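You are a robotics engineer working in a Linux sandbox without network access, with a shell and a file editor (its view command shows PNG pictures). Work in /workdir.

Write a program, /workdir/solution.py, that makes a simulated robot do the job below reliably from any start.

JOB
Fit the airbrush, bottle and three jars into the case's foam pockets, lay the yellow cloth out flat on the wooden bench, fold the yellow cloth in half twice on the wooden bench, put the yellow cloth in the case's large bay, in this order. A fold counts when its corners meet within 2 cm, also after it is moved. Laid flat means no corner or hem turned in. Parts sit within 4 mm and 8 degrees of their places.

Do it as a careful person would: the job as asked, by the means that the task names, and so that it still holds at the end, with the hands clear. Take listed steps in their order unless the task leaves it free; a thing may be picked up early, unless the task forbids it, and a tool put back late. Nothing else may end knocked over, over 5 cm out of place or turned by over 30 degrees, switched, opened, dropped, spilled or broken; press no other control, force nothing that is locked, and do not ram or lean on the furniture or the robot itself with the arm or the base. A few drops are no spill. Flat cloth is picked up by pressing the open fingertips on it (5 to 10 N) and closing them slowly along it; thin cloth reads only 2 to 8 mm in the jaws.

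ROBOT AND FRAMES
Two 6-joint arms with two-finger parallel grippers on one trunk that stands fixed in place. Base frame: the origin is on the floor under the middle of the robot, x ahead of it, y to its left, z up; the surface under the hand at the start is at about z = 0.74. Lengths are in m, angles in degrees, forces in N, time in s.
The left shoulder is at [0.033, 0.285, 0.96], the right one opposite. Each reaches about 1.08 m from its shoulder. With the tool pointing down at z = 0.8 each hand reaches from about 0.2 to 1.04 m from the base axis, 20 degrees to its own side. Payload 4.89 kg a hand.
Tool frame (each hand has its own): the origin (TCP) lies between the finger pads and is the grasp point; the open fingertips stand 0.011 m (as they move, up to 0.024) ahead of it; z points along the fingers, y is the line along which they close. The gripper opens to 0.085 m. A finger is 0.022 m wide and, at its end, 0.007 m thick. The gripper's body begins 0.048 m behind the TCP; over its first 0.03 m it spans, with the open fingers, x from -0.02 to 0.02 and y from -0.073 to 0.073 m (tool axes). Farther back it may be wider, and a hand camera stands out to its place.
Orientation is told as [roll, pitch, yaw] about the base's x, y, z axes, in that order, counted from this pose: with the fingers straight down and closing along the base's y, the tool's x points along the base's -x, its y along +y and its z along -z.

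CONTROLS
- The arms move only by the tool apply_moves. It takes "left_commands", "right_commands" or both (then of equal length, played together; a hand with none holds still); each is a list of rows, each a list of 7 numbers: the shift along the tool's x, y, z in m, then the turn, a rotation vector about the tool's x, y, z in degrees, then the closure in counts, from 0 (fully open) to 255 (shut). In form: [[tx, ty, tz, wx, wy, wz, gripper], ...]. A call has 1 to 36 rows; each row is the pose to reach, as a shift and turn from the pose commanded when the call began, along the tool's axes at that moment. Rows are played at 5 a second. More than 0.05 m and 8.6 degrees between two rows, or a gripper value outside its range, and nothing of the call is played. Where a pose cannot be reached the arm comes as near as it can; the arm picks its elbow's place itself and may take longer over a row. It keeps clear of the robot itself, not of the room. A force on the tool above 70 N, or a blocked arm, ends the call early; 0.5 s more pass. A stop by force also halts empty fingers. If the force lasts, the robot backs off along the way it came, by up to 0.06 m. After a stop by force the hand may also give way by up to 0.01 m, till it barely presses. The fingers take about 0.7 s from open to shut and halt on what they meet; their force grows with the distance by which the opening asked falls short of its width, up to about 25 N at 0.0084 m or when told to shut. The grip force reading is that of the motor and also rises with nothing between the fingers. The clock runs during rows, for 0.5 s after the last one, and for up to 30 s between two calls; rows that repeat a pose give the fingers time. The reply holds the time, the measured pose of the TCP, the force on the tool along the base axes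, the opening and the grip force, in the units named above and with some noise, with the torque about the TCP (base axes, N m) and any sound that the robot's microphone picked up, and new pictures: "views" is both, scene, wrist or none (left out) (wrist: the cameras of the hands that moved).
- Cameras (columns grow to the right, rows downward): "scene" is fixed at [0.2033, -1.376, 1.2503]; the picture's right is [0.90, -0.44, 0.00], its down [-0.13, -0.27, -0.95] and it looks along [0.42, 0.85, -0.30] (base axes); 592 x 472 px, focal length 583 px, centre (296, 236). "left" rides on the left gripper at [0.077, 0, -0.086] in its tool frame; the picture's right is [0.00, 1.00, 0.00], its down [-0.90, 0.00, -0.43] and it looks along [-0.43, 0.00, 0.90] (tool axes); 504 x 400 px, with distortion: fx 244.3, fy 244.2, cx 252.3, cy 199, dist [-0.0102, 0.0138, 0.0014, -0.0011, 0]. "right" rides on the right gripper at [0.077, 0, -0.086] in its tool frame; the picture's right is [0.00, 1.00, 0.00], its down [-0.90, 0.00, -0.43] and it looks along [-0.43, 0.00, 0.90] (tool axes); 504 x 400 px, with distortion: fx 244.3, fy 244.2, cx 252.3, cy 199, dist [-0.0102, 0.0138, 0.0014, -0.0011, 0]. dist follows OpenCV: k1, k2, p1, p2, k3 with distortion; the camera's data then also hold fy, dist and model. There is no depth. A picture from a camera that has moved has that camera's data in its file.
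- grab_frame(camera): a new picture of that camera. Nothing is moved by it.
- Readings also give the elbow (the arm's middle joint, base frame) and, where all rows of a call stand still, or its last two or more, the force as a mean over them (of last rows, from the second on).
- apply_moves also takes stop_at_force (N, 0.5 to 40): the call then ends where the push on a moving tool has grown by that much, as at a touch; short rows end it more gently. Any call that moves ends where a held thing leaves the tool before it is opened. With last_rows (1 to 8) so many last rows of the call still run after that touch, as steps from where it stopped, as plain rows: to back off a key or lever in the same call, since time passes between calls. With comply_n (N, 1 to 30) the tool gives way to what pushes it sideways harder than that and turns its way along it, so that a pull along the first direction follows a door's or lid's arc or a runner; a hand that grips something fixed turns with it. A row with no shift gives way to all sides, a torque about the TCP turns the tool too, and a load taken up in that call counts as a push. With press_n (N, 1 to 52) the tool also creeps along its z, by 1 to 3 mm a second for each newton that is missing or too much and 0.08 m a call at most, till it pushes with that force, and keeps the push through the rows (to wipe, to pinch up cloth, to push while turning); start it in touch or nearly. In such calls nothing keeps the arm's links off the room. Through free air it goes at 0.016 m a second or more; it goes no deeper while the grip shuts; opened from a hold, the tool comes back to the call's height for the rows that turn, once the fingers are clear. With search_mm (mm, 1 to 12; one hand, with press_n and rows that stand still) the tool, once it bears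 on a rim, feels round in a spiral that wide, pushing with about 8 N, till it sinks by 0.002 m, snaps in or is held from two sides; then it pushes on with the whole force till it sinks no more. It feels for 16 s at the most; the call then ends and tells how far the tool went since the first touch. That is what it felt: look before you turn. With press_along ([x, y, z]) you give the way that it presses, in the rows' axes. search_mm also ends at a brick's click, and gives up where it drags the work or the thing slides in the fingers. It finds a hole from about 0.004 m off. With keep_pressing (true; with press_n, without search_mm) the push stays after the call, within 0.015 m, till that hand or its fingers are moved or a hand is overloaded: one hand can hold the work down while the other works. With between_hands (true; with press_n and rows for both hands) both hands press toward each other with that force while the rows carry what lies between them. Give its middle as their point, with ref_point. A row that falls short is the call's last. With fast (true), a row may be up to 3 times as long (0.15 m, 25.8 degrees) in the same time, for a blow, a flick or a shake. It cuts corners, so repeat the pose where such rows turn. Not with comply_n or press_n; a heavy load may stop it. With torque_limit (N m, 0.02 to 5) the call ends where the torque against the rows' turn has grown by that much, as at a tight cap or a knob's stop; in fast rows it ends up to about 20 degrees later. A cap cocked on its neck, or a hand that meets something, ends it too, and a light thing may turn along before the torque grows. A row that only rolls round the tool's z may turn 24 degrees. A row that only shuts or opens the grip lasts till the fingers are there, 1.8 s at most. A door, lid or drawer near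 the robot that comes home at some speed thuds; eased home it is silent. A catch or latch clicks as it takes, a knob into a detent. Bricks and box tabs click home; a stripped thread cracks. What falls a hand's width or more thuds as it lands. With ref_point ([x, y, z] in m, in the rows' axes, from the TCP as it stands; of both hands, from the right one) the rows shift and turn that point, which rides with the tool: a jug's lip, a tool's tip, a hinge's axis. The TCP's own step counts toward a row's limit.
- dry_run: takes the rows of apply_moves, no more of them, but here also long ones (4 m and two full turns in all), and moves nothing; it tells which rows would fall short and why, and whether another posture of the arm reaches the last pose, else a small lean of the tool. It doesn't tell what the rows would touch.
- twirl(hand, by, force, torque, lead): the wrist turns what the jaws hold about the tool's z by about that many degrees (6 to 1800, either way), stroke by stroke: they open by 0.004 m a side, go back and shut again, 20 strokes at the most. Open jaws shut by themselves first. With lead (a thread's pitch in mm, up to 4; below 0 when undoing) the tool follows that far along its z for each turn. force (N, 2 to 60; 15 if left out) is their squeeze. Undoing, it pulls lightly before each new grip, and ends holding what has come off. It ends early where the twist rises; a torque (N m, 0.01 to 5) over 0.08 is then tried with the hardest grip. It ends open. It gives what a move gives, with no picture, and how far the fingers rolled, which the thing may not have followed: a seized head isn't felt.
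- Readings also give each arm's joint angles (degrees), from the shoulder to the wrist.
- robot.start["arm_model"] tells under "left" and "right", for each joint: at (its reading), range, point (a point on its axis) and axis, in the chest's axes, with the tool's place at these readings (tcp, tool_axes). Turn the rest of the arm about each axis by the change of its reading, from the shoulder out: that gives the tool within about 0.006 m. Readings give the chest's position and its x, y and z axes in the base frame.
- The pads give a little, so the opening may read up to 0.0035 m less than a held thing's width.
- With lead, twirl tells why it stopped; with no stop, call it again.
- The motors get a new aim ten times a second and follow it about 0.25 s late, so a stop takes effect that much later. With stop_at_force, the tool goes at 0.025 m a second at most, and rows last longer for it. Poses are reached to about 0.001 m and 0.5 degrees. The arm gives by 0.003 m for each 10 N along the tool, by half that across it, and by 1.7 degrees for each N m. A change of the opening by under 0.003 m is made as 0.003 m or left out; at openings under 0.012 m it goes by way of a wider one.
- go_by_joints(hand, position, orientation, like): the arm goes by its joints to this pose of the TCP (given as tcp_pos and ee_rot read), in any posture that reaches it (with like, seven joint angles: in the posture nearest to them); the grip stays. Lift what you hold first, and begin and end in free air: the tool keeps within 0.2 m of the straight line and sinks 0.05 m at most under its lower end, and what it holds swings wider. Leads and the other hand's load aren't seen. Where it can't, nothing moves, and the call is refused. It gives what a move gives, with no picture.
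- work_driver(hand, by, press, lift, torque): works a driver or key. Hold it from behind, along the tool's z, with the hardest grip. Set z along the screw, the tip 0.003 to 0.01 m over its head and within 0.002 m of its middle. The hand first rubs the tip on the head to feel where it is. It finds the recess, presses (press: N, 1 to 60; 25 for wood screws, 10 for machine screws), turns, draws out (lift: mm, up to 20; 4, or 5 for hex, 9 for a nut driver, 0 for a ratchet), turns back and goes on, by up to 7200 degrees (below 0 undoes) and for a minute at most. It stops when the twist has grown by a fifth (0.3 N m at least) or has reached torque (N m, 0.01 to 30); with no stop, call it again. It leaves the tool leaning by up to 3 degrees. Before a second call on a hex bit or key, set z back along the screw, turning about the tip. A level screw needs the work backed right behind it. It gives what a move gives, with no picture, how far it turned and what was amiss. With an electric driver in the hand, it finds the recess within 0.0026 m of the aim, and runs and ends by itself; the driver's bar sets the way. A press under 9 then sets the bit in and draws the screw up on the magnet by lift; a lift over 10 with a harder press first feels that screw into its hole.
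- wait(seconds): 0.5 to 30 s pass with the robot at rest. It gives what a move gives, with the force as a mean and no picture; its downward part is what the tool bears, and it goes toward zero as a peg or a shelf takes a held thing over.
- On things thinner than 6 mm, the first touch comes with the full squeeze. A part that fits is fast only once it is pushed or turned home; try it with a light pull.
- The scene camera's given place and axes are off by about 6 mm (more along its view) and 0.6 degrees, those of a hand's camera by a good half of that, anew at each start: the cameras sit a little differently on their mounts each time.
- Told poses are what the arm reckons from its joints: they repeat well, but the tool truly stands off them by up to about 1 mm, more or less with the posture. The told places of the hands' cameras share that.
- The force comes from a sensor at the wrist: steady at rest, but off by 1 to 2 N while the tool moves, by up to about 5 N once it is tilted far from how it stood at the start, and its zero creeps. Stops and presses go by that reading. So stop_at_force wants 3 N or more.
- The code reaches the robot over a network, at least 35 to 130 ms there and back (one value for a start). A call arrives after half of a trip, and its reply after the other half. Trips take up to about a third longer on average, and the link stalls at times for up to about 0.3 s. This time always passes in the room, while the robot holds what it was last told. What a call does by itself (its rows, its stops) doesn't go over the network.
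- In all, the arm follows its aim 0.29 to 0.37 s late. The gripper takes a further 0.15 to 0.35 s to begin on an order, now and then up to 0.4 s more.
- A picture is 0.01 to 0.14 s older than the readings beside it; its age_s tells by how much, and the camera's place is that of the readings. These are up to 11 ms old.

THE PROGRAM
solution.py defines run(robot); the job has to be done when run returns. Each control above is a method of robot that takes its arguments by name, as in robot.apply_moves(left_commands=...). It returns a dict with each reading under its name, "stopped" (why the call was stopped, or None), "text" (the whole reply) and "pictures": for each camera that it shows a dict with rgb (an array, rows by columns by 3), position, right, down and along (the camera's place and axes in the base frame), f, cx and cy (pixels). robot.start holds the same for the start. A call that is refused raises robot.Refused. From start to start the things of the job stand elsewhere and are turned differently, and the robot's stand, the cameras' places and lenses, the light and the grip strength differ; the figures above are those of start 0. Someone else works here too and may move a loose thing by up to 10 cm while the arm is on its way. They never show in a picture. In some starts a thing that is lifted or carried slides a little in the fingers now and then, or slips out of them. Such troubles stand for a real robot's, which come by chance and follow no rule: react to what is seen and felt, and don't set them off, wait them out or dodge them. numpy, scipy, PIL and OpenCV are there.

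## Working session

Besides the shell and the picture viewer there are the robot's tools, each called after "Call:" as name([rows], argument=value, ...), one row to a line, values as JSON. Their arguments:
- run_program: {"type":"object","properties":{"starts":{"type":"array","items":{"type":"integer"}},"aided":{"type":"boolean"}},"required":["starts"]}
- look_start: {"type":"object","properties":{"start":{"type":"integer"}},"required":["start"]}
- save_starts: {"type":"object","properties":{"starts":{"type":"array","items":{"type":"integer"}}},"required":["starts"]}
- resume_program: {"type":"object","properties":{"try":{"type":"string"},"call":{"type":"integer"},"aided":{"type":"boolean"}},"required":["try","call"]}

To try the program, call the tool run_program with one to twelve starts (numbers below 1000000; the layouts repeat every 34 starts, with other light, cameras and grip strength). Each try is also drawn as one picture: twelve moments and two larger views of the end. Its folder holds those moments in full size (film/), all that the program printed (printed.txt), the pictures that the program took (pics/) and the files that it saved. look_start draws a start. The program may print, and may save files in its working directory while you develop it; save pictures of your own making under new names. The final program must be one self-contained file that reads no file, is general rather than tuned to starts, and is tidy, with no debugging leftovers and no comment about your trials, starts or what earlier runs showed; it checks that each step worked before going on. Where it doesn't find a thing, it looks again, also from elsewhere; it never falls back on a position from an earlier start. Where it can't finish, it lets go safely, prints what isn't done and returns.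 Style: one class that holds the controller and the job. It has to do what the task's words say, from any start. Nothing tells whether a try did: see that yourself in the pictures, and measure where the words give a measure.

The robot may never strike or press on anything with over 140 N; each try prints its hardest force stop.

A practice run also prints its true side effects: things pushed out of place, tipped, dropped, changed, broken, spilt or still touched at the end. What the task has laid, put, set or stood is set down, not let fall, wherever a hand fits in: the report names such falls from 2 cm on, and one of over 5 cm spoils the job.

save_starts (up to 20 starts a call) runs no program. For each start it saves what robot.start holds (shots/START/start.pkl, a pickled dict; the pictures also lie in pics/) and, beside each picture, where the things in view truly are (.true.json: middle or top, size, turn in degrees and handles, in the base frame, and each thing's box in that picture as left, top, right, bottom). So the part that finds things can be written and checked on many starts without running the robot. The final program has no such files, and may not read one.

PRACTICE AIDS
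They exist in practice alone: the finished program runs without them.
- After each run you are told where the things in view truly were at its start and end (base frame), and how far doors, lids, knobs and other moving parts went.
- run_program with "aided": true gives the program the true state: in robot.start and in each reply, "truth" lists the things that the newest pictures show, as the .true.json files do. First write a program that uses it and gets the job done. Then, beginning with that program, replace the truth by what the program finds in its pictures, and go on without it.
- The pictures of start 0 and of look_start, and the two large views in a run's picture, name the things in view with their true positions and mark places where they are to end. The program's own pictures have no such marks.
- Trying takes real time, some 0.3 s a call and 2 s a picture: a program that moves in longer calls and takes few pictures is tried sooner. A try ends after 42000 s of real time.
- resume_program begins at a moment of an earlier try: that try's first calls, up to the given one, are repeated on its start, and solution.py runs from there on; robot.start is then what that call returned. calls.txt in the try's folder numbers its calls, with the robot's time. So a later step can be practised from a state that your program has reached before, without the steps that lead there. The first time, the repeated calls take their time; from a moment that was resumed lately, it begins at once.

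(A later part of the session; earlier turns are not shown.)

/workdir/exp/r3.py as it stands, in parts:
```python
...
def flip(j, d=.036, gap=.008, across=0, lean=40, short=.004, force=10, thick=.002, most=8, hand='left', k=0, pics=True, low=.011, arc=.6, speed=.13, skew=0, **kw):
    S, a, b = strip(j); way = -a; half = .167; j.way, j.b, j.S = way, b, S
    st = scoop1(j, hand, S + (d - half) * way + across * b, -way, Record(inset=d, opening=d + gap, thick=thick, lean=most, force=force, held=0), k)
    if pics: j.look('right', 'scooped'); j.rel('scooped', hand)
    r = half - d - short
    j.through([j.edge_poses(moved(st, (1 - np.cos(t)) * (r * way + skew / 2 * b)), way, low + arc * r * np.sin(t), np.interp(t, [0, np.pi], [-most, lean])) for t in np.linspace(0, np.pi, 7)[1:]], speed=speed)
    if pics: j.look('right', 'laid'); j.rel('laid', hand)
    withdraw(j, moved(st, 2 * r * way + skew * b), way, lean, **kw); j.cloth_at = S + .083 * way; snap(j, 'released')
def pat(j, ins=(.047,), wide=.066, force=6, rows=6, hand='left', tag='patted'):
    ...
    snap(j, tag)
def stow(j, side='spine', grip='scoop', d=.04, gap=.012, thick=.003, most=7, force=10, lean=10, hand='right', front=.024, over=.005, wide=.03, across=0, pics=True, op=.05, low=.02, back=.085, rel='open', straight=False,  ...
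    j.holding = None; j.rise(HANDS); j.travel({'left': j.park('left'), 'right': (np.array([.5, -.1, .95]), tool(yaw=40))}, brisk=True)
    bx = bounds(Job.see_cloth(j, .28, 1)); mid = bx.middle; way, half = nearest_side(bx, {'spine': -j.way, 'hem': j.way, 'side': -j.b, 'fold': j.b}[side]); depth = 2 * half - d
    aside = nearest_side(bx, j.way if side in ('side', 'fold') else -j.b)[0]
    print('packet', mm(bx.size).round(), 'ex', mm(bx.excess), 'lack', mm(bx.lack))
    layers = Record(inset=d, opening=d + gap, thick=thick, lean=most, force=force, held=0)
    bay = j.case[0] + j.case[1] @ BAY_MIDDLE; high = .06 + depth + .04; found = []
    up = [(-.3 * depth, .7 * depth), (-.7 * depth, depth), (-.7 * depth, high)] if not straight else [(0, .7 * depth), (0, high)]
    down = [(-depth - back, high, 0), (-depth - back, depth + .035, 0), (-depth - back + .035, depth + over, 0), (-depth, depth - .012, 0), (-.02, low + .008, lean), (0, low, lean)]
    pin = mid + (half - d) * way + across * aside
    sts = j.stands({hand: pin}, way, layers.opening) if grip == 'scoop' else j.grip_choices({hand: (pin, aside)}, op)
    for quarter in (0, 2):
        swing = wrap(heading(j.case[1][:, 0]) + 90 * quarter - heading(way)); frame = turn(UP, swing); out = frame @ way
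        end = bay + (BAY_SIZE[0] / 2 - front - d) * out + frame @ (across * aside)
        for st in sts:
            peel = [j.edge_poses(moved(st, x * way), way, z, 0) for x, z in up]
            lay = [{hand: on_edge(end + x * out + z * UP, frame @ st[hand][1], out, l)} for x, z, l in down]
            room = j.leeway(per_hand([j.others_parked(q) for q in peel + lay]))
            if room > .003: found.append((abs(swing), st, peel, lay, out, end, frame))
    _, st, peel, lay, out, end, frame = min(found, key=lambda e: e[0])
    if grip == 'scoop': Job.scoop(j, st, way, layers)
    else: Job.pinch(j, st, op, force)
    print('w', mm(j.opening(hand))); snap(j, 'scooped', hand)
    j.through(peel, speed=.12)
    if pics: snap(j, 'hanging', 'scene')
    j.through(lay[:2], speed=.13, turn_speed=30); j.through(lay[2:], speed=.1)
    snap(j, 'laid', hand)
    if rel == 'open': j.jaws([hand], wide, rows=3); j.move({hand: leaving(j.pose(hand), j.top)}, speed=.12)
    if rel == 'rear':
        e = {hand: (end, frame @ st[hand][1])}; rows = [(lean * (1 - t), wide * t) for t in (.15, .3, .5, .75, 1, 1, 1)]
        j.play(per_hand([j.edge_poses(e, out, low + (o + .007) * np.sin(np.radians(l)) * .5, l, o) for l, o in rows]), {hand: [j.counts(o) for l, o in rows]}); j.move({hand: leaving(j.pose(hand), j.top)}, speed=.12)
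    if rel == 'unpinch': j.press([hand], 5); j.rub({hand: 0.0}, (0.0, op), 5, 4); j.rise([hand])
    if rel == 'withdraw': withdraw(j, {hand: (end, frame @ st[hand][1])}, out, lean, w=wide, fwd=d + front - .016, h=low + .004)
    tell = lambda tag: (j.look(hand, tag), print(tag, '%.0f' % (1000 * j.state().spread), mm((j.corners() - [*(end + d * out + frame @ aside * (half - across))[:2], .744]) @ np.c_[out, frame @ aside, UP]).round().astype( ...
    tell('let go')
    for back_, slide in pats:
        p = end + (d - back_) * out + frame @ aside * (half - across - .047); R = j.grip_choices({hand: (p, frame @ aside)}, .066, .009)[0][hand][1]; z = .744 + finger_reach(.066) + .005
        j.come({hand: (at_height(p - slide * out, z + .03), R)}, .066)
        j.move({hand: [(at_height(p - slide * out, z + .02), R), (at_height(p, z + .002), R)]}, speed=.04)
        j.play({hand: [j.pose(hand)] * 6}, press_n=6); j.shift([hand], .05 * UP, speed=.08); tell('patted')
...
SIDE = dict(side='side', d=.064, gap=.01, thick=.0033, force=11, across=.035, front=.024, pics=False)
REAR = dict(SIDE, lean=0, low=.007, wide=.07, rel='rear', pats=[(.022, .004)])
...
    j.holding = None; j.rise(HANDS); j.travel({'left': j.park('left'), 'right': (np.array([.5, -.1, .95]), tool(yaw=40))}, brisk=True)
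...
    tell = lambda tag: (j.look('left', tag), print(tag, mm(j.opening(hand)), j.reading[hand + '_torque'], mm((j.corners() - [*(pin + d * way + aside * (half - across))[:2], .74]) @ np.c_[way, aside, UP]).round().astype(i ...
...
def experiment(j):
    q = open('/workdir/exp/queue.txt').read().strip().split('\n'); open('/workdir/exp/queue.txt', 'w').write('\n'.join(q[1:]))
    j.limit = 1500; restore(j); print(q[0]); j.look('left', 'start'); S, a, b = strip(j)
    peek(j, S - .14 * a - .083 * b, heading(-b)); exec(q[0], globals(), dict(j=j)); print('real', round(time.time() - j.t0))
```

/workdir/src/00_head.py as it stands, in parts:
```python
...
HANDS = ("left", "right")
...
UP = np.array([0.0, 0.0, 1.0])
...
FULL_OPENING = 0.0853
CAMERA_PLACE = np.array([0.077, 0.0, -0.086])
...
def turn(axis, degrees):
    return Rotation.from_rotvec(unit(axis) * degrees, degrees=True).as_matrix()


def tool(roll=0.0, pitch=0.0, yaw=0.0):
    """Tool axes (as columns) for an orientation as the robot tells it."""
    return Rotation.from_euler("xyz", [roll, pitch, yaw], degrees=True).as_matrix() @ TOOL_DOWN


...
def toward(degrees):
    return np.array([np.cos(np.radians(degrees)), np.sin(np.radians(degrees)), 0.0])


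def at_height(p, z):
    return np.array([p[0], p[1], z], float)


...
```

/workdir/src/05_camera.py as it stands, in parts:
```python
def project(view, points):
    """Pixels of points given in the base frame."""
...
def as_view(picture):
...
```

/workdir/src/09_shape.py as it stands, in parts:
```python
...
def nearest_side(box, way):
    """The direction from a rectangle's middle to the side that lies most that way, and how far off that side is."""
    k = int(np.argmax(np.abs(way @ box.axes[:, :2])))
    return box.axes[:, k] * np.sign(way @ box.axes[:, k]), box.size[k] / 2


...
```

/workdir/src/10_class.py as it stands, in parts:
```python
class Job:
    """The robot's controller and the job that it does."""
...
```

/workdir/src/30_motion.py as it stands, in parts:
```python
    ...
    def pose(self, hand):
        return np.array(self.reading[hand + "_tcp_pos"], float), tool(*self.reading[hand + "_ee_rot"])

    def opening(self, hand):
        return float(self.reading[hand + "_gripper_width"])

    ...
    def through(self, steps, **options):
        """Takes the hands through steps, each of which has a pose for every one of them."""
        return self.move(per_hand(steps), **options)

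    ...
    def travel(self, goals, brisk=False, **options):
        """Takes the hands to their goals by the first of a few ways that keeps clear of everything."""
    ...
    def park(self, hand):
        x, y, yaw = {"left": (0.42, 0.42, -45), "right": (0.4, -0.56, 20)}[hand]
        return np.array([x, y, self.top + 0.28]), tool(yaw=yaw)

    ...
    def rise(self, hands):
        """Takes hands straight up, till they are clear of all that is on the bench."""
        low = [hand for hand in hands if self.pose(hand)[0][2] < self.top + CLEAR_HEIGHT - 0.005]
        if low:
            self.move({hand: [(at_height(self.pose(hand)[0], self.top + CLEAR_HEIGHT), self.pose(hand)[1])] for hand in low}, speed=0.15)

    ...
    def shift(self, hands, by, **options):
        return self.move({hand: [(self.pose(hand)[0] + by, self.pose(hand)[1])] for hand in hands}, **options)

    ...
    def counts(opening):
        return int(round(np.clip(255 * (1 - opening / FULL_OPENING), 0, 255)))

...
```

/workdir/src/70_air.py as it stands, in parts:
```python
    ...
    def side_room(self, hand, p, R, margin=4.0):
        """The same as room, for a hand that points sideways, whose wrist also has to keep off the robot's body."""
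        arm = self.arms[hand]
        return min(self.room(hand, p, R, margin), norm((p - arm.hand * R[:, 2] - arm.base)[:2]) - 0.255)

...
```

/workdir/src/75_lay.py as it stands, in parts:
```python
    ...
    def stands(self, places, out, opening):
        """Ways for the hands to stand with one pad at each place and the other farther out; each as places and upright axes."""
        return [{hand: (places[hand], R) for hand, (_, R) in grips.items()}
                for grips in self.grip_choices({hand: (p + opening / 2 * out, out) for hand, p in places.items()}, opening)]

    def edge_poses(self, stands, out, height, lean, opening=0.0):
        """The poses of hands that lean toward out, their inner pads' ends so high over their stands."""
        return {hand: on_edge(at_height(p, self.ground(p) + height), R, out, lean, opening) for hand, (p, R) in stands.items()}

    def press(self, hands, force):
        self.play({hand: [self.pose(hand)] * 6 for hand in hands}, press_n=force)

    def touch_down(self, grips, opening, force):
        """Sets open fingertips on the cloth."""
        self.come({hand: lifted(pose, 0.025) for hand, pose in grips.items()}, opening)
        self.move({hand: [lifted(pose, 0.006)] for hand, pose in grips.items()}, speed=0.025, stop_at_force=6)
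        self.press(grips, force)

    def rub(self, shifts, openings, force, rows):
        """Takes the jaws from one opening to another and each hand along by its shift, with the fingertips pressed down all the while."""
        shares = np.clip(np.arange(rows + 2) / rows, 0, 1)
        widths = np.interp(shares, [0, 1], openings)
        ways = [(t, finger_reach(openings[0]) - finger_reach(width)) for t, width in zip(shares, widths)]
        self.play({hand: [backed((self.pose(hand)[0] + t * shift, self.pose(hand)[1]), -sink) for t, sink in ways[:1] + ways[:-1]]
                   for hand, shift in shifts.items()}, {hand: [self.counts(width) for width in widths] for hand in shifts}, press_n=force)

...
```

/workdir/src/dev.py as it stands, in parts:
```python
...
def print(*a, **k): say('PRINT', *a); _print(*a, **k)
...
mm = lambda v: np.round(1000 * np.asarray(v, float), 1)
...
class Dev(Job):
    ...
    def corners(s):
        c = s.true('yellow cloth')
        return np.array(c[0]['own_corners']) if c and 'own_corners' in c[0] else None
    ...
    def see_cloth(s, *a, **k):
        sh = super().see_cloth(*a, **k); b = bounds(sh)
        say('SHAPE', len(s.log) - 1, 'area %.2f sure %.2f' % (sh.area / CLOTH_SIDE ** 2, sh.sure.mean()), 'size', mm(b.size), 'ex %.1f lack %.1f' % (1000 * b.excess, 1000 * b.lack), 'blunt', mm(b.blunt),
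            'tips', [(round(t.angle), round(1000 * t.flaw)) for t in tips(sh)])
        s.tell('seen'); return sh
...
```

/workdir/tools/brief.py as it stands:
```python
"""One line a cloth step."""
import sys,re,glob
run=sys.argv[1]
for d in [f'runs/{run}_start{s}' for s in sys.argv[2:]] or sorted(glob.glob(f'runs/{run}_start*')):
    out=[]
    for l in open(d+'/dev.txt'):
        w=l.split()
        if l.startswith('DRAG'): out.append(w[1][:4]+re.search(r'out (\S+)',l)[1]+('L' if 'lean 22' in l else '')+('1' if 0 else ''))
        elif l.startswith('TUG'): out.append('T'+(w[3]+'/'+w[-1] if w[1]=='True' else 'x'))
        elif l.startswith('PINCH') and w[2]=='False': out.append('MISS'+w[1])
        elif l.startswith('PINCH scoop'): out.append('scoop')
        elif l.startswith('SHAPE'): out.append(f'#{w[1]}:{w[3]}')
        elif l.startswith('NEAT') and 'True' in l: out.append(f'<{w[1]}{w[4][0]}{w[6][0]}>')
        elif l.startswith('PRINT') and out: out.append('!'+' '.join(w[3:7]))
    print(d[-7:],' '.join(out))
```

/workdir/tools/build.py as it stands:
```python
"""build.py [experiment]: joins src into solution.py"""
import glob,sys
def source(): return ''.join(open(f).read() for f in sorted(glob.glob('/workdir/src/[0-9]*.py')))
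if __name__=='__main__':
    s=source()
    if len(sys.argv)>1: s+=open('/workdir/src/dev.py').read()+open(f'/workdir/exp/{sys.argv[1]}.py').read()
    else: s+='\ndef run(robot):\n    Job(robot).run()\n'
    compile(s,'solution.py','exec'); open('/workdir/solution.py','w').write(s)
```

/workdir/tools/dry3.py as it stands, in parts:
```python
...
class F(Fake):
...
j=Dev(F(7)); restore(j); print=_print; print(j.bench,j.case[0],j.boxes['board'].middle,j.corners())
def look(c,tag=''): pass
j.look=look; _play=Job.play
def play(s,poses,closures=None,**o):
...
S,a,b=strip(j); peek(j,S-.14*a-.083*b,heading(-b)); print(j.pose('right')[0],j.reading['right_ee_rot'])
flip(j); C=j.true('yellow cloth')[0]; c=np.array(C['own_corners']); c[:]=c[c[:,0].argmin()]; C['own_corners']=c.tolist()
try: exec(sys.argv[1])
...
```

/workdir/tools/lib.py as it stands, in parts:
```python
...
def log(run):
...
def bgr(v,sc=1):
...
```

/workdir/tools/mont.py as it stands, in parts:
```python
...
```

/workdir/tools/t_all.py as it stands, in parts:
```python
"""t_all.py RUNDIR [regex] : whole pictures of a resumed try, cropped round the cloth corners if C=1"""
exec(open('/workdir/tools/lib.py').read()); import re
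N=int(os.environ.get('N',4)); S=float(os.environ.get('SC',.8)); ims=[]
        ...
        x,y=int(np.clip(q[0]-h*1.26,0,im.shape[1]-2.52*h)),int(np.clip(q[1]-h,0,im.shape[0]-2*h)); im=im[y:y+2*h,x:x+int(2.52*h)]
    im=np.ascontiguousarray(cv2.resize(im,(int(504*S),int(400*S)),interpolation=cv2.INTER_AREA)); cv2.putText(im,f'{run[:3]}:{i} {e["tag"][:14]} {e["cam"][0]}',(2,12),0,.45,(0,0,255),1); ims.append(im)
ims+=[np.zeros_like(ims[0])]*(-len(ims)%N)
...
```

View /workdir/v/a.png

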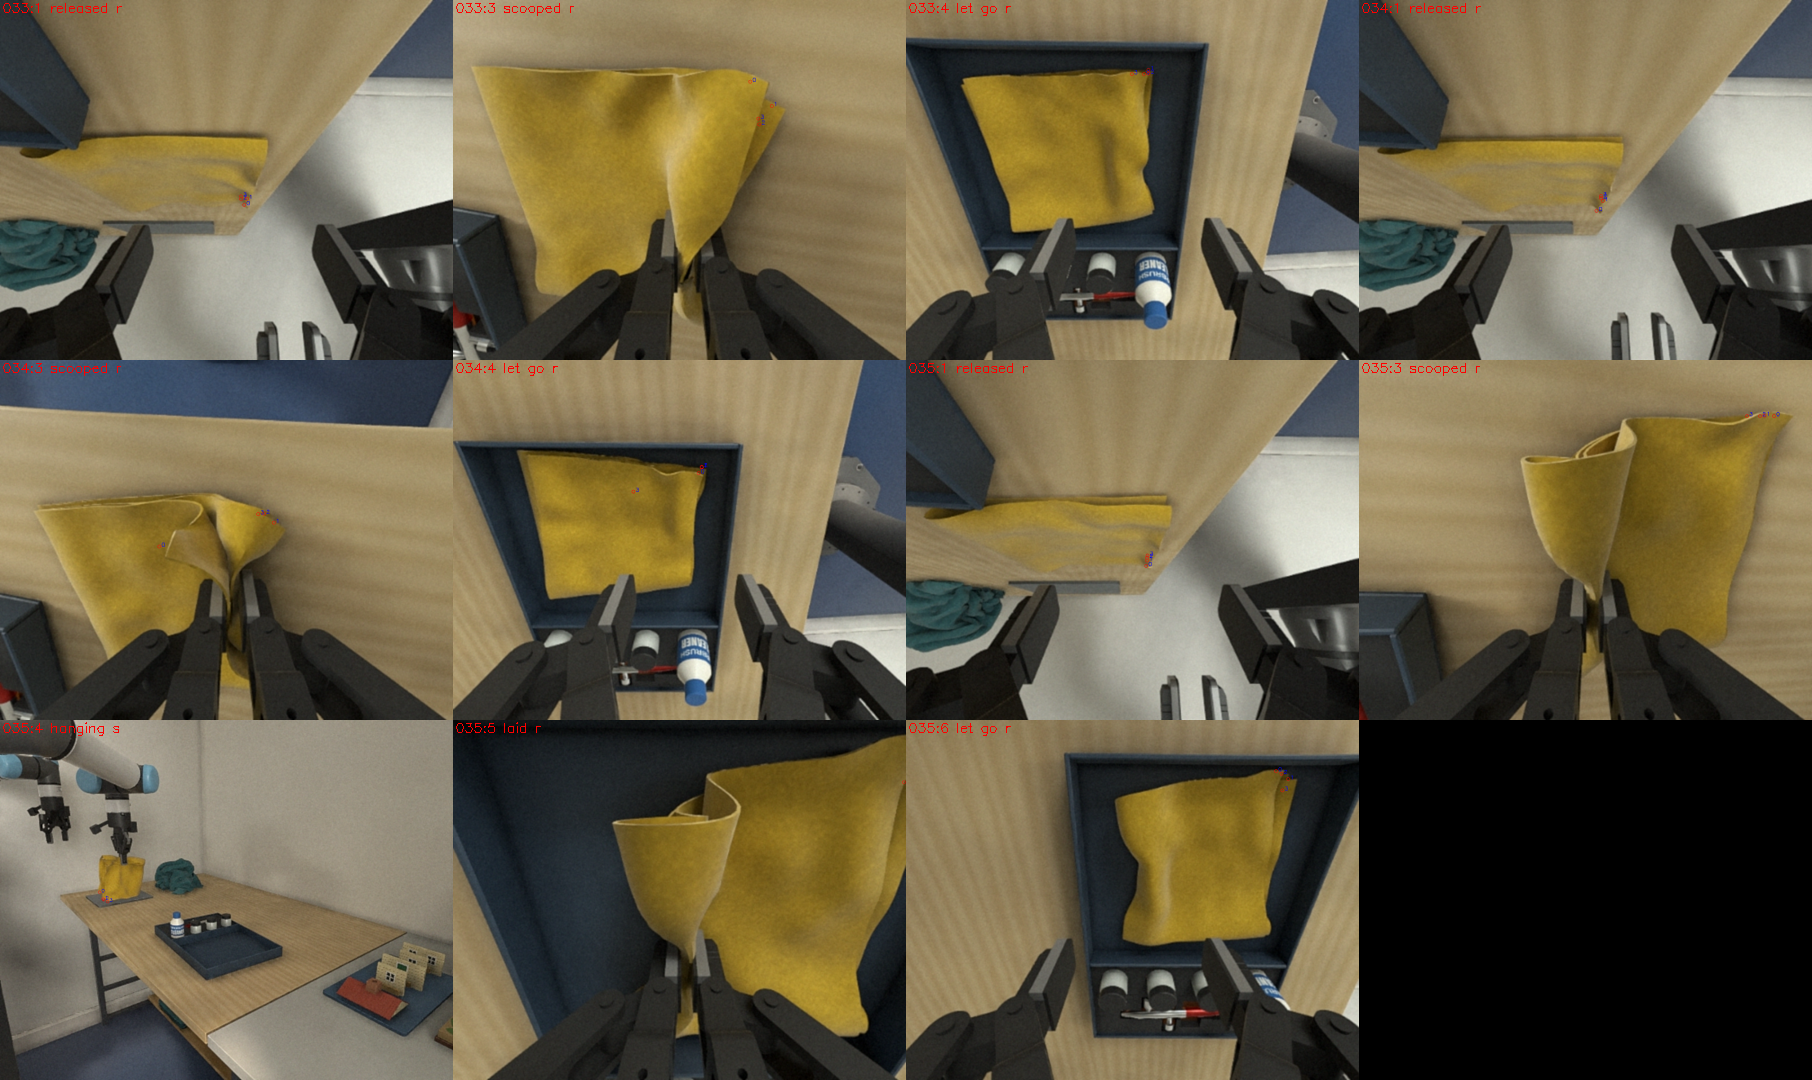

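```bash
cd /workdir && python3 - <<'E'
s=open('exp/r3.py').read()
s=s.replace("def experiment(j):",'''def side_on(j, point, hand='left'):
    for far, swing, pitch, high in itertools.product((.2, .24, .28), (0, -15, 15, -30), (-55, -45), (.04, .07)):
        R = tool(0, pitch, swing); p = at_height(point, .74 + high) - far * toward(swing) - R @ CAMERA_PLACE
        if j.side_room(hand, p, R) > .0: break
    print('cam', far, swing, pitch, high); j.holding = hand; j.travel({hand: (p, R)}, brisk=True, opening=FULL_OPENING)
def study(j, d=.064, gap=.01, thick=.0033, most=7, force=11, across=.035, hand='right', k=1):
    j.holding = None; j.rise(HANDS); j.travel({'left': j.park('left'), 'right': (np.array([.5, -.1, .95]), tool(yaw=40))}, brisk=True)
    bx = bounds(Job.see_cloth(j, .28, 1)); way, half = nearest_side(bx, -j.b); aside = nearest_side(bx, j.way)[0]
    pin = bx.middle + (half - d) * way + across * aside; side_on(j, pin + .05 * aside + .02 * way)
    tell = lambda tag: (j.look('left', tag), print(tag, mm(j.opening(hand)), j.reading[hand + '_torque'], mm((j.corners() - [*(pin + d * way + aside * (half - across))[:2], .74]) @ np.c_[way, aside, UP]).round().astype(int).tolist()))
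    tell('before'); sts = j.stands({hand: pin}, way, d + gap); st = max(sts, key=lambda st: st[hand][1][:, 0] @ -aside)
    widths = np.interp(np.arange(12), [0, 10], [d + gap, 0]); leans = np.minimum(np.degrees(np.arcsin(thick / (widths + .007))), most)
    steps = [j.edge_poses(st, way, thick, l, w) for l, w in zip(leans, widths)]; j.touch_down(steps[0], d + gap, force); tell('pressed'); seq = steps[:1] + steps[:-1]
    for a, b in ((0, 4), (4, 7), (7, 12)):
        base = seq[max(a - 1, 0)]; ks = list(range(a, b)) + ([b - 1] if b < 12 else [])
        j.play({hand: [(steps[min(i, 10)][hand][0] + j.pose(hand)[0] - steps[max(a - 1, 0)][hand][0], steps[i][hand][1]) for i in ks]}, {hand: [j.counts(widths[i]) for i in ks]}, press_n=force); tell('w%d' % b)
    j.shift([hand], .03 * UP, speed=.06); tell('up'); j.through([j.edge_poses(st, way, .007, 0)], speed=.05); tell('down')
    j.press([hand], 4); j.rub({hand: .037 * way}, (0, .074), 4, 6); tell('opened'); j.rise([hand]); tell('left')
def experiment(j):''')
open('exp/r3.py','w').write(s)
E
python3 tools/build.py r3 && cat > /tmp/dbg.py <<'E'
exec(open('/workdir/tools/dry3.py').read().split("flip(j);")[0].replace("j.look=look","j.look=look; j.way=np.array([-1.,0,0]); j.b=np.array([0,-1.,0])"))
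bounds=lambda sh: Record(middle=np.array([.56,.111,0]),axes=turn(UP,2),size=np.array([.17,.17]),excess=0,lack=0)
Job.see_cloth=lambda *a: None
j.reading['right_torque']=0
exec(sys.argv[1])
E
timeout 100 python3 /tmp/dbg.py "study(j)" 2>&1 | tail -14 | cut -c1-150; echo "flip(j, pics=False); study(j)" > exp/queue.txt
```

```text
 [0.807 0.204 0.743]
 [0.475 0.189 0.744]
 [0.476 0.184 0.741]]
[0.5092 0.003  0.8186] [-0.0, -45.0, 92.4]
cam 0.28 -30 -45 0.07
lee -1.0 ['move', 'hurry', 'travel']
before 85.3 [0.0, 0.0, 0.0] [[-8, -335, 1], [-1, -335, 3], [-4, -3, 4], [-9, -4, 1]]
Traceback (most recent call last):
  File "/tmp/dbg.py", line 5, in <module>
    exec(sys.argv[1])
    ~~~~^^^^^^^^^^^^^
  File "<string>", line 1, in <module>
  File "<string>", line 2526, in study
ValueError: max() iterable argument is empty
```

```bash
cd /workdir && python3 - <<'E'
s=open('exp/r3.py').read()
s=s.replace("def side_on(j, point, hand='left'):\n    for far, swing, pitch, high in itertools.product((.2, .24, .28), (0, -15, 15, -30), (-55, -45), (.04, .07)):","def side_on(j, point, hand='right'):\n    for swing, far, pitch, high in itertools.product((0, 15, 30, 45), (.17, .2, .24), (-55, -45, -35), (.04, .07)):")
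s=s.replace("across=.035, hand='right', k=1):","across=.035, hand='left', k=1):").replace("tell = lambda tag: (j.look('left', tag), print(tag, mm(j.opening","tell = lambda tag: (j.look('right', tag), print(tag, mm(j.opening")
s=s.replace("pin = bx.middle + (half - d) * way + across * aside; side_on","j.travel({'left': j.park('left')}, brisk=True); pin = bx.middle + (half - d) * way + across * aside; side_on")
open('exp/r3.py','w').write(s)
E
python3 tools/build.py r3; sed -i "s/j.reading\['right_torque'\]=0/j.reading['left_torque']=0/" /tmp/dbg.py; timeout 100 python3 /tmp/dbg.py "study(j)" 2>&1 | tail -14 | cut -c1-100
```

```text
 [0.807 0.204 0.743]
 [0.475 0.189 0.744]
 [0.476 0.184 0.741]]
[0.5092 0.003  0.8186] [-0.0, -45.0, 92.4]
cam 0.17 15 -35 0.04
before 85.3 [0.0, 0.0, 0.0] [[-8, -335, 1], [-1, -335, 3], [-4, -3, 4], [-9, -4, 1]]
pressed 73.9 [0.0, 0.0, 0.0] [[-8, -335, 1], [-1, -335, 3], [-4, -3, 4], [-9, -4, 1]]
w4 51.8 [0.0, 0.0, 0.0] [[-8, -335, 1], [-1, -335, 3], [-4, -3, 4], [-9, -4, 1]]
w7 29.4 [0.0, 0.0, 0.0] [[-8, -335, 1], [-1, -335, 3], [-4, -3, 4], [-9, -4, 1]]
w12 2.0 [0.0, 0.0, 0.0] [[-8, -335, 1], [-1, -335, 3], [-4, -3, 4], [-9, -4, 1]]
up 2.0 [0.0, 0.0, 0.0] [[-8, -335, 1], [-1, -335, 3], [-4, -3, 4], [-9, -4, 1]]
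down 2.0 [0.0, 0.0, 0.0] [[-8, -335, 1], [-1, -335, 3], [-4, -3, 4], [-9, -4, 1]]
opened 73.9 [0.0, 0.0, 0.0] [[-8, -335, 1], [-1, -335, 3], [-4, -3, 4], [-9, -4, 1]]
left 73.9 [0.0, 0.0, 0.0] [[-8, -335, 1], [-1, -335, 3], [-4, -3, 4], [-9, -4, 1]]
```

Call:
resume_program(try="025_start41", call=435, aided=true)

```text
start 41: the program ran to its end; ended at 901 s after 51 calls; force stops 0; side effects: none; picture: runs/036_start41/film.png
truly, at the start (base frame, m): airbrush case middle [0.685, -0.194, 0.755], turned 175.0 degrees; airbrush middle [0.579, 0.435, 0.755], turned -90.0 degrees; mixing jar middle [0.686, 0.524, 0.771], turned -161.0 degrees; mixing jar middle [0.524, 0.287, 0.756], turned 0.0 degrees; mixing jar middle [0.659, 0.375, 0.771], turned -23.0 degrees; cleaner bottle middle [0.834, 0.342, 0.76], turned 84.0 degrees; yellow cloth middle [0.641, 0.171, 0.768], its own corners [[0.631, 0.152, 0.741], [0.712, 0.068, 0.746], [0.605, 0.219, 0.756], [0.607, 0.294, 0.741]], 19% lying open; wooden bench top [0.845, 0.095, 0.74], turned -90.0 degrees; case's large bay top [0.679, -0.26, 0.744], turned 175.0 degrees; airbrush board middle [0.645, 0.435, 0.744], turned -90.0 degrees
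truly, at the end (base frame, m): airbrush case middle [0.685, -0.194, 0.755], turned 175.0 degrees; airbrush middle [0.702, -0.065, 0.759], turned 175.0 degrees; mixing jar middle [0.667, -0.127, 0.775], turned -1.0 degrees; mixing jar middle [0.779, -0.136, 0.775], turned -2.0 degrees; mixing jar middle [0.723, -0.132, 0.775], turned 139.0 degrees; cleaner bottle middle [0.608, -0.118, 0.794], turned -26.0 degrees; yellow cloth middle [0.562, 0.106, 0.746], its own corners [[0.475, 0.169, 0.754], [0.475, 0.169, 0.745], [0.476, 0.163, 0.744], [0.484, 0.167, 0.741]], 25% lying open; wooden bench top [0.845, 0.095, 0.74], turned -90.0 degrees; case's large bay top [0.679, -0.26, 0.744], turned 175.0 degrees; airbrush board middle [0.645, 0.475, 0.744], turned -90.0 degrees
flip(j, pics=False); study(j)
w 4.3
released 15 [[2, -3, 16], [0, 2, 8], [0, 3, 3], [0, -3, 1]] [0.478 0.186]
cam 0.17 0 -35 0.04
before 84.8 [-0.1, 0.16, -0.03] [[-6, -2, 16], [-2, 0, 8], [0, 0, 3], [-6, 0, 1]]
pressed 75.2 [-0.02, 0.17, 0.15] [[-8, -3, 18], [-2, 0, 8], [0, 0, 3], [-6, 0, 1]]
w4 53.2 [-0.08, 0.11, -0.06] [[-6, -5, 20], [0, -6, 10], [-1, -5, 4], [-5, -4, 1]]
w7 28.0 [-0.15, 0.06, 0.01] [[-13, -14, 21], [-13, -15, 14], [-16, -10, 9], [-15, -14, 3]]
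w12 8.8 [-0.26, 0.1, -0.04] [[-37, -19, 27], [-36, -15, 19], [-45, -8, 13], [-42, -14, 6]]
up 7.6 [-0.17, -0.03, 0.02] [[-38, -17, 51], [-38, -13, 42], [-48, -7, 36], [-46, -13, 28]]
down 8.0 [-0.24, 0.02, 0.0] [[-41, -16, 34], [-40, -12, 25], [-47, -9, 18], [-45, -13, 11]]
opened 74.3 [-0.14, 0.08, 0.02] [[-21, 3, 14], [-20, 4, 4], [-27, 3, 4], [-23, -5, 1]]
left 74.3 [-0.19, 0.04, -0.03] [[-20, 4, 14], [-20, 4, 5], [-26, 3, 4], [-23, -5, 1]]
real 244
```

```bash
cd /workdir && cat > tools/t_crop.py <<'E'
"""t_crop.py RUN regex x y z halfw halfh : crops round a point, turned upright"""
exec(open('/workdir/tools/lib.py').read()); import re
N=int(os.environ.get('N',3)); K=int(os.environ.get('K',3)); P=np.array([[float(v) for v in sys.argv[3:6]]]); w,h=map(int,sys.argv[6:8]); ims=[]
for run in sys.argv[1].split(','):
  for i,e in enumerate(log(run if '_' in run else run+'_start41')):
    if not re.search(sys.argv[2],e['tag']): continue
    v=as_view(e['pic']); im=bgr(v,K); q=K*project(v,P)[0]; im=cv2.getRectSubPix(im,(2*w*K,2*h*K),tuple(map(float,q)))
    if e['pic']['down'][2]>0: im=im[::-1,::-1]
    im=np.ascontiguousarray(im); cv2.putText(im,f'{run[:3]}:{i} {e["tag"][:14]}',(2,14),0,.5,(0,0,255),1); ims.append(im)
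ims+=[np.zeros_like(ims[0])]*(-len(ims)%N)
cv2.imwrite('/workdir/v/a.png',np.vstack([np.hstack(ims[k:k+N]) for k in range(0,len(ims),N)]))
E
rm -f v/a.png; K=3 timeout 100 python3 tools/t_crop.py 036 "before|pressed|w[0-9]|up|down|opened|left" .49 .135 .765 105 50
```

```text
(no output)
```

View /workdir/v/a.png

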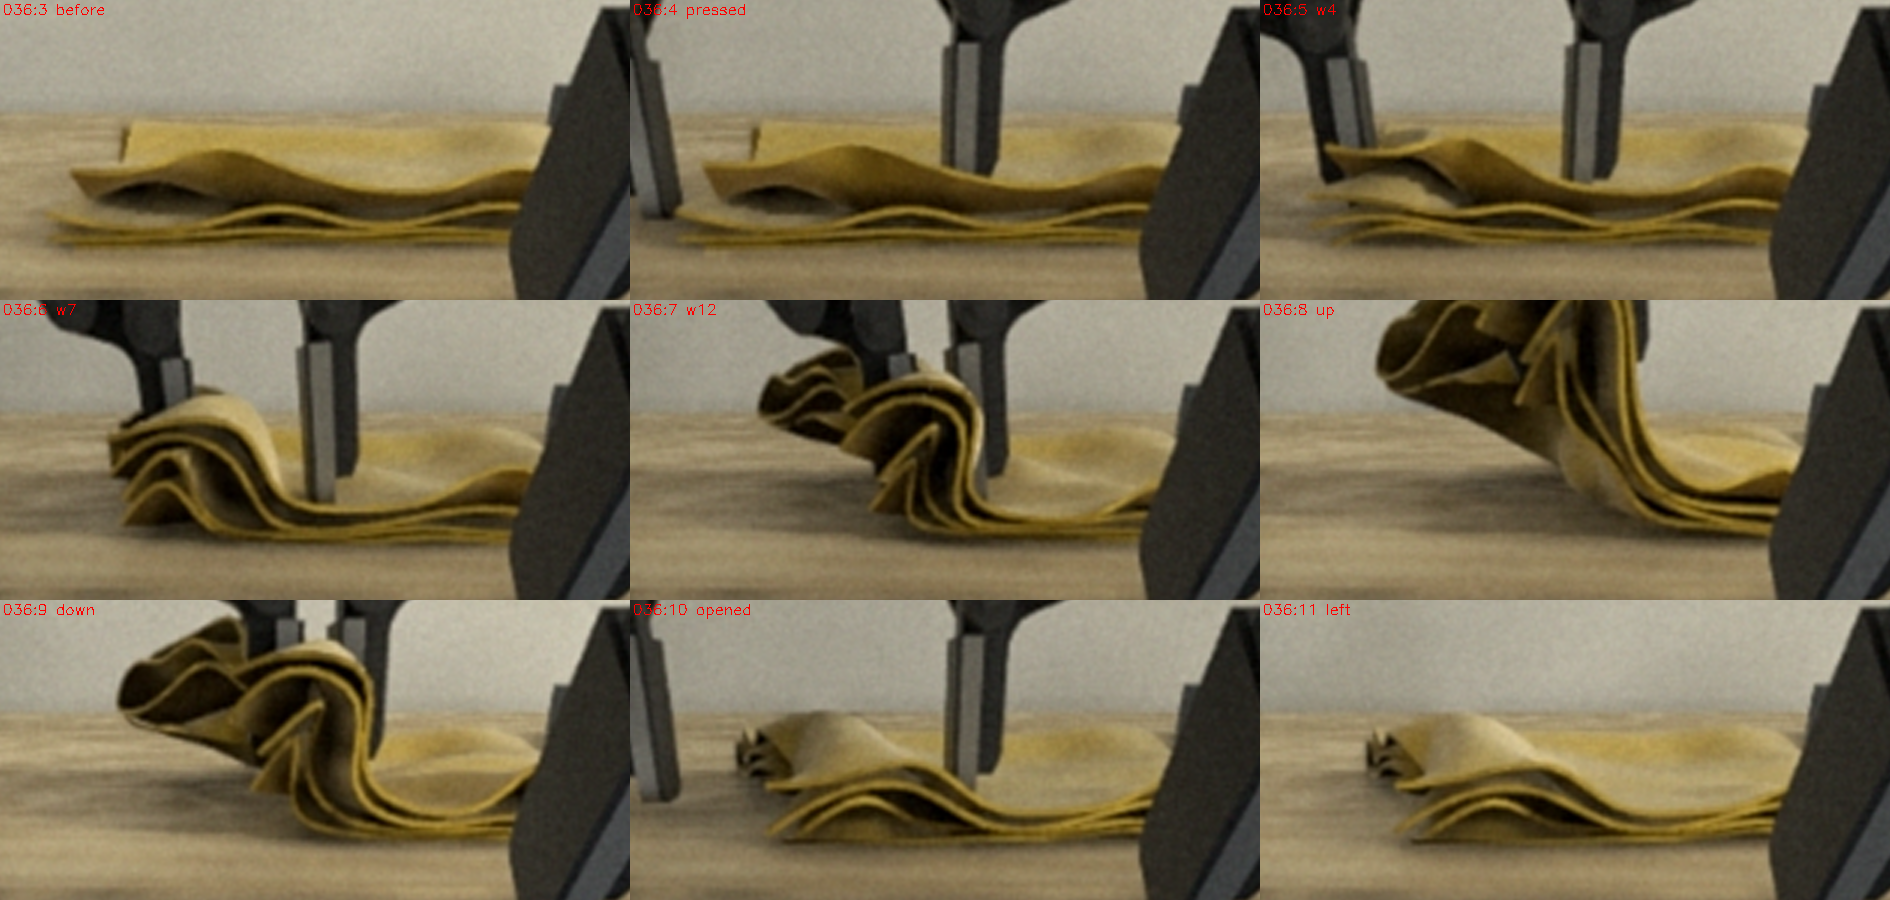

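```bash
cd /workdir && python3 - <<'E'
s=open('exp/r3.py').read()
s=s.replace("(-.02, low + .008, lean), (0, low, lean)]","(past, drop, lean), (0, low, lean)]").replace("straight=False, pats=()):","straight=False, pats=(), past=.006, drop=.034):")
s=s.replace("j.through(lay[2:], speed=.1)","j.through(lay[2:-1], speed=.1); j.through(lay[-1:], speed=.05)")
s=s.replace("    if rel == 'unpinch':","    if rel == 'pin': j.press([hand], 4); j.rub({hand: wide / 2 * out}, (0, wide), 4, 6); j.rise([hand])\n    if rel == 'unpinch':")
s=s.replace("def side_on(","PIN = dict(SIDE, lean=0, low=.008, wide=.07, rel='pin', pats=[(.026, .004)])\ndef side_on(")
open('exp/r3.py','w').write(s)
E
python3 tools/build.py r3 && cat > exp/queue.txt <<'E'
flip(j, pics=False, across=.006, d=.04); pat(j); stow(j, **dict(PIN, across=.045))
flip(j, pics=False, across=-.006, d=.033, lean=55); pat(j); stow(j, **dict(PIN, across=.035))
flip(j, pics=False, across=.012, d=.046, lean=55); pat(j); stow(j, **dict(PIN, across=.052, d=.06))
E
```

```text
(no output)
```

Call:
resume_program(try="025_start41", call=435, aided=true)

```text
start 41: the program ran to its end; ended at 927 s after 56 calls; force stops 0; side effects: none; picture: runs/037_start41/film.png
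truly, at the start (base frame, m): airbrush case middle [0.685, -0.194, 0.755], turned 175.0 degrees; airbrush middle [0.579, 0.435, 0.755], turned -90.0 degrees; mixing jar middle [0.686, 0.524, 0.771], turned -161.0 degrees; mixing jar middle [0.524, 0.287, 0.756], turned 0.0 degrees; mixing jar middle [0.659, 0.375, 0.771], turned -23.0 degrees; cleaner bottle middle [0.834, 0.342, 0.76], turned 84.0 degrees; yellow cloth middle [0.641, 0.171, 0.768], its own corners [[0.631, 0.152, 0.741], [0.712, 0.068, 0.746], [0.605, 0.219, 0.756], [0.607, 0.294, 0.741]], 19% lying open; wooden bench top [0.845, 0.095, 0.74], turned -90.0 degrees; case's large bay top [0.679, -0.26, 0.744], turned 175.0 degrees; airbrush board middle [0.645, 0.435, 0.744], turned -90.0 degrees
truly, at the end (base frame, m): airbrush case middle [0.685, -0.194, 0.755], turned 175.0 degrees; airbrush middle [0.702, -0.065, 0.759], turned 175.0 degrees; mixing jar middle [0.667, -0.127, 0.775], turned -1.0 degrees; mixing jar middle [0.779, -0.136, 0.775], turned -2.0 degrees; mixing jar middle [0.723, -0.132, 0.775], turned 139.0 degrees; cleaner bottle middle [0.608, -0.118, 0.794], turned -26.0 degrees; yellow cloth middle [0.684, -0.273, 0.75], its own corners [[0.592, -0.328, 0.753], [0.591, -0.328, 0.746], [0.592, -0.334, 0.745], [0.599, -0.337, 0.745]], 25% lying open; wooden bench top [0.845, 0.095, 0.74], turned -90.0 degrees; case's large bay top [0.679, -0.26, 0.744], turned 175.0 degrees; airbrush board middle [0.645, 0.475, 0.744], turned -90.0 degrees
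flip(j, pics=False, across=.006, d=.04); pat(j); stow(j, **dict(PIN, across=.045))
w 6.4
released 17 [[4, -2, 17], [1, 2, 8], [-2, 2, 3], [-2, -2, 1]] [0.48  0.186]
patted 13 [[0, -1, 14], [2, 2, 7], [-2, 2, 3], [0, -3, 1]] [0.478 0.186]
packet [168. 170.] ex 5.5 lack 2.6
w 7.1
scooped 27 [[-1, 6, 40], [3, 5, 31], [-2, -4, 24], [1, -6, 16]] [0.486 0.135]
laid 29 [[-4, 0, 37], [-4, 4, 27], [4, -3, 19], [4, -2, 9]] [ 0.636 -0.336]
let go 19 [[-15, -8, 18], [-15, -8, 8], [-21, -1, 2], [-20, -5, 1]]
patted 14 [[-11, -9, 9], [-10, -9, 2], [-12, -3, 1], [-19, -1, 1]]
stowed 14 [167. 171.] ex 4.7 lack 6.7 True [-12.7  16.2]
real 331
```

Call:
resume_program(try="025_start41", call=435, aided=true)

```text
start 41: the program ran to its end; ended at 928 s after 56 calls; force stops 0; side effects: none; picture: runs/038_start41/film.png
truly, at the start (base frame, m): airbrush case middle [0.685, -0.194, 0.755], turned 175.0 degrees; airbrush middle [0.579, 0.435, 0.755], turned -90.0 degrees; mixing jar middle [0.686, 0.524, 0.771], turned -161.0 degrees; mixing jar middle [0.524, 0.287, 0.756], turned 0.0 degrees; mixing jar middle [0.659, 0.375, 0.771], turned -23.0 degrees; cleaner bottle middle [0.834, 0.342, 0.76], turned 84.0 degrees; yellow cloth middle [0.641, 0.171, 0.768], its own corners [[0.631, 0.152, 0.741], [0.712, 0.068, 0.746], [0.605, 0.219, 0.756], [0.607, 0.294, 0.741]], 19% lying open; wooden bench top [0.845, 0.095, 0.74], turned -90.0 degrees; case's large bay top [0.679, -0.26, 0.744], turned 175.0 degrees; airbrush board middle [0.645, 0.435, 0.744], turned -90.0 degrees
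truly, at the end (base frame, m): airbrush case middle [0.685, -0.194, 0.755], turned 175.0 degrees; airbrush middle [0.702, -0.065, 0.759], turned 175.0 degrees; mixing jar middle [0.667, -0.127, 0.775], turned -1.0 degrees; mixing jar middle [0.779, -0.136, 0.775], turned -2.0 degrees; mixing jar middle [0.723, -0.132, 0.775], turned 139.0 degrees; cleaner bottle middle [0.608, -0.118, 0.794], turned -26.0 degrees; yellow cloth middle [0.683, -0.269, 0.75], its own corners [[0.595, -0.333, 0.752], [0.592, -0.334, 0.747], [0.59, -0.335, 0.745], [0.604, -0.339, 0.745]], 25% lying open; wooden bench top [0.845, 0.095, 0.74], turned -90.0 degrees; case's large bay top [0.679, -0.26, 0.744], turned 175.0 degrees; airbrush board middle [0.645, 0.475, 0.744], turned -90.0 degrees
flip(j, pics=False, across=-.006, d=.033, lean=55); pat(j); stow(j, **dict(PIN, across=.035))
w 5.2
released 20 [[5, -3, 20], [-3, 0, 8], [-1, 5, 3], [-1, -1, 1]] [0.479 0.184]
patted 13 [[1, -3, 14], [-1, 0, 7], [0, 4, 3], [0, -2, 1]] [0.477 0.185]
packet [169. 170.] ex 5.2 lack 2.6
w 8.4
scooped 32 [[2, 4, 45], [0, 4, 30], [0, -2, 20], [-2, -4, 14]] [0.488 0.144]
laid 27 [[4, -3, 34], [-3, 3, 19], [0, 1, 11], [-1, -1, 8]] [ 0.626 -0.334]
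let go 19 [[-18, -5, 17], [-14, -4, 8], [-16, -4, 1], [-28, -2, 1]]
patted 15 [[-14, -4, 8], [-12, -3, 3], [-10, -2, 1], [-24, 1, 1]]
stowed 15 [165. 170.] ex 4.3 lack 7.8 True [-10.5   9.2]
real 314
```

Call:
resume_program(try="025_start41", call=435, aided=true)

```text
start 41: the program ran to its end; ended at 928 s after 56 calls; force stops 0; side effects: none; picture: runs/039_start41/film.png
truly, at the start (base frame, m): airbrush case middle [0.685, -0.194, 0.755], turned 175.0 degrees; airbrush middle [0.579, 0.435, 0.755], turned -90.0 degrees; mixing jar middle [0.686, 0.524, 0.771], turned -161.0 degrees; mixing jar middle [0.524, 0.287, 0.756], turned 0.0 degrees; mixing jar middle [0.659, 0.375, 0.771], turned -23.0 degrees; cleaner bottle middle [0.834, 0.342, 0.76], turned 84.0 degrees; yellow cloth middle [0.641, 0.171, 0.768], its own corners [[0.631, 0.152, 0.741], [0.712, 0.068, 0.746], [0.605, 0.219, 0.756], [0.607, 0.294, 0.741]], 19% lying open; wooden bench top [0.845, 0.095, 0.74], turned -90.0 degrees; case's large bay top [0.679, -0.26, 0.744], turned 175.0 degrees; airbrush board middle [0.645, 0.435, 0.744], turned -90.0 degrees
truly, at the end (base frame, m): airbrush case middle [0.685, -0.194, 0.755], turned 175.0 degrees; airbrush middle [0.702, -0.065, 0.759], turned 175.0 degrees; mixing jar middle [0.667, -0.127, 0.775], turned -1.0 degrees; mixing jar middle [0.779, -0.136, 0.775], turned -2.0 degrees; mixing jar middle [0.723, -0.132, 0.775], turned 139.0 degrees; cleaner bottle middle [0.608, -0.118, 0.794], turned -26.0 degrees; yellow cloth middle [0.681, -0.266, 0.75], its own corners [[0.595, -0.314, 0.754], [0.597, -0.321, 0.75], [0.588, -0.331, 0.745], [0.6, -0.324, 0.745]], 26% lying open; wooden bench top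 [0.845, 0.095, 0.74], turned -90.0 degrees; case's large bay top [0.679, -0.26, 0.744], turned 175.0 degrees; airbrush board middle [0.645, 0.475, 0.744], turned -90.0 degrees
flip(j, pics=False, across=.012, d=.046, lean=55); pat(j); stow(j, **dict(PIN, across=.052, d=.06))
w 7.1
released 33 [[16, -2, 21], [5, 1, 11], [-10, 4, 3], [-10, -2, 1]] [0.488 0.184]
patted 28 [[14, -1, 16], [5, 2, 8], [-9, 3, 3], [-9, -3, 1]] [0.487 0.184]
packet [173. 169.] ex 7.0 lack 2.7
w 7.1
scooped 27 [[8, 2, 41], [4, 0, 30], [-10, -1, 25], [-2, -1, 16]] [0.494 0.132]
laid 26 [[1, 7, 34], [1, 5, 23], [-1, -10, 19], [0, -3, 10]] [ 0.637 -0.33 ]
let go 24 [[-18, -24, 16], [-18, -20, 5], [-11, -6, 1], [-22, -17, 1]]
patted 20 [[-13, -23, 10], [-15, -16, 6], [-7, -6, 1], [-19, -14, 1]]
stowed 20 [181. 168.] ex 3.3 lack 12.7 True [-8.5  9.7]
real 330
```

```bash
cd /workdir
grep -l "w=53\.\|w=0.053" runs/025_start*/dev.txt; grep -h "^PINCH scoop" runs/025_start*/dev.txt | cut -c1-150; python3 - <<'E'
import pickle,glob,sys,numpy as np
exec(open('/workdir/tools/lib.py').read())
E
sed -n 1,40p src/08_things.py; python3 tools/brief.py 025 42 | cut -c1-220 | head -90
```

```text
runs/025_start39/dev.txt
runs/025_start41/dev.txt
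runs/025_start48/dev.txt
PINCH scoop True [('l', [715.0, 174.0]), ('r', [717.0, 57.0])] out 1 w=6.4 w=12.5
PINCH scoop True [('l', [447.0, 159.0])] out 177 w=6.7
PINCH scoop False [('l', [442.0, 95.0]), ('r', [444.0, -22.0])] out -179 w=3.5 w=4.3
PINCH scoop False [('l', [396.0, 93.0]), ('r', [407.0, -23.0])] out -174 w=3.1 w=3.5
PINCH scoop False [('l', [359.0, 88.0]), ('r', [371.0, -29.0])] out -174 w=3.1 w=3.9
PINCH scoop False [('l', [318.0, 83.0]), ('r', [335.0, -33.0])] out -172 w=2.7 w=3.5
PINCH scoop True [('l', [782.0, 181.0]), ('r', [781.0, 64.0])] out -0 w=6.5 w=5.3
PINCH scoop True [('r', [506.0, 77.0])] out -179 w=9.2
PINCH scoop True [('l', [777.0, 162.0]), ('r', [783.0, 45.0])] out 3 w=6.0 w=6.4
PINCH scoop True [('r', [502.0, 138.0])] out -178 w=53.6
PINCH scoop False [('l', [466.0, 111.0]), ('r', [464.0, -6.0])] out 179 w=3.2 w=3.8
PINCH scoop True [('l', [689.0, 99.0]), ('r', [682.0, -18.0])] out -3 w=6.4 w=7.7
PINCH scoop True [('r', [433.0, 102.0])] out 172 w=6.4
PINCH scoop False [('l', [443.0, 59.0]), ('r', [443.0, -58.0])] out 180 w=10.3 w=3.0
PINCH scoop True [('l', [663.0, 49.0]), ('r', [655.0, -67.0])] out -4 w=4.2 w=4.2
PINCH scoop False [('r', [390.0, -42.0])] out 176 w=3.0
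def from_above(views, mark, z, grid):
    """The mean, over the views, of what mark gives for each pixel, on a level grid; NaN where none of them sees it."""
    points = grid + z * UP
    total, weights = 0.0, 0.0
    for view in views:
        pixels, line = project(view, points), points - view.origin
        weight = (sample(view.seen, pixels) > 0.99) * (line @ view.axes[:, 2] > 0.02) * (line[..., 2] ** 2 / (line ** 2).sum(axis=-1)) ** 3
        total, weights = total + weight * sample(mark(view), pixels), weights + weight
    return np.where(weights > 0.01, total / np.maximum(weights, 1e-6), np.nan)


def best_match(maps, stencils, yaws, grid):
    """Where and how turned stencils, functions of level points, fit maps on a grid best; also the fit, up to 1."""
    offsets = np.stack(np.mgrid[-60:61, -60:61], axis=-1) * MAP_STEP
    best = (-np.inf,)
    for yaw in yaws:
        kernels = [stencil(*(offsets @ turn(UP, yaw)[:2, :2]).T).T.astype(np.float32) for stencil in stencils]
        score = sum(cv2.filter2D(np.nan_to_num(m).astype(np.float32), -1, k, borderType=cv2.BORDER_CONSTANT) for m, k in zip(maps, kernels))
        fit = score.max() / sum(np.maximum(k, 0).sum() for k in kernels)
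        if fit > best[0]:
            best = (fit, grid[np.unravel_index(score.argmax(), score.shape)], yaw)
    return best


def within(x, y, size, margin=0.0):
    return (np.abs(x) < size[0] / 2 + margin) & (np.abs(y) < size[1] / 2 + margin)


def framed(size):
    """A stencil that is 1 on a rectangle and -1 on a frame round it."""
    return lambda x, y: 2.0 * within(x, y, size) - within(x, y, size, 0.02)


def find_bench(views, top):
    grid = np.stack(np.mgrid[0:1.5:MAP_STEP, -0.9:1.0:MAP_STEP, 0:1], axis=-1)[:, :, 0]
    wood = np.nan_to_num(from_above(views, lambda view: tinted(view, "wood") - 0.3, top, grid))
    score = cv2.blur(wood, tuple(int(side / MAP_STEP) for side in BENCH_SIZE[::-1]), borderType=cv2.BORDER_CONSTANT)
    middle, half = grid[np.unravel_index(score.argmax(), score.shape)], np.array(BENCH_SIZE) / 2
    bench = Record(near=middle[0] - half[0], far=middle[0] + half[0], right=middle[1] - half[1], left=middle[1] + half[1])
    bench.grid = np.stack(np.mgrid[bench.near:bench.far:MAP_STEP, bench.right:bench.left:MAP_STEP, 0:1], axis=-1)[:, :, 0]
start42 #221:0.16 open['left', #239:0.59 spre-180 #243:0.83 Tx spre-20 #247:0.97 T170/78 #249:1.02 Tx spre-20 #253:0.88 Tx spre-180 #257:0.85 Tx spre-20 !time is up')
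```

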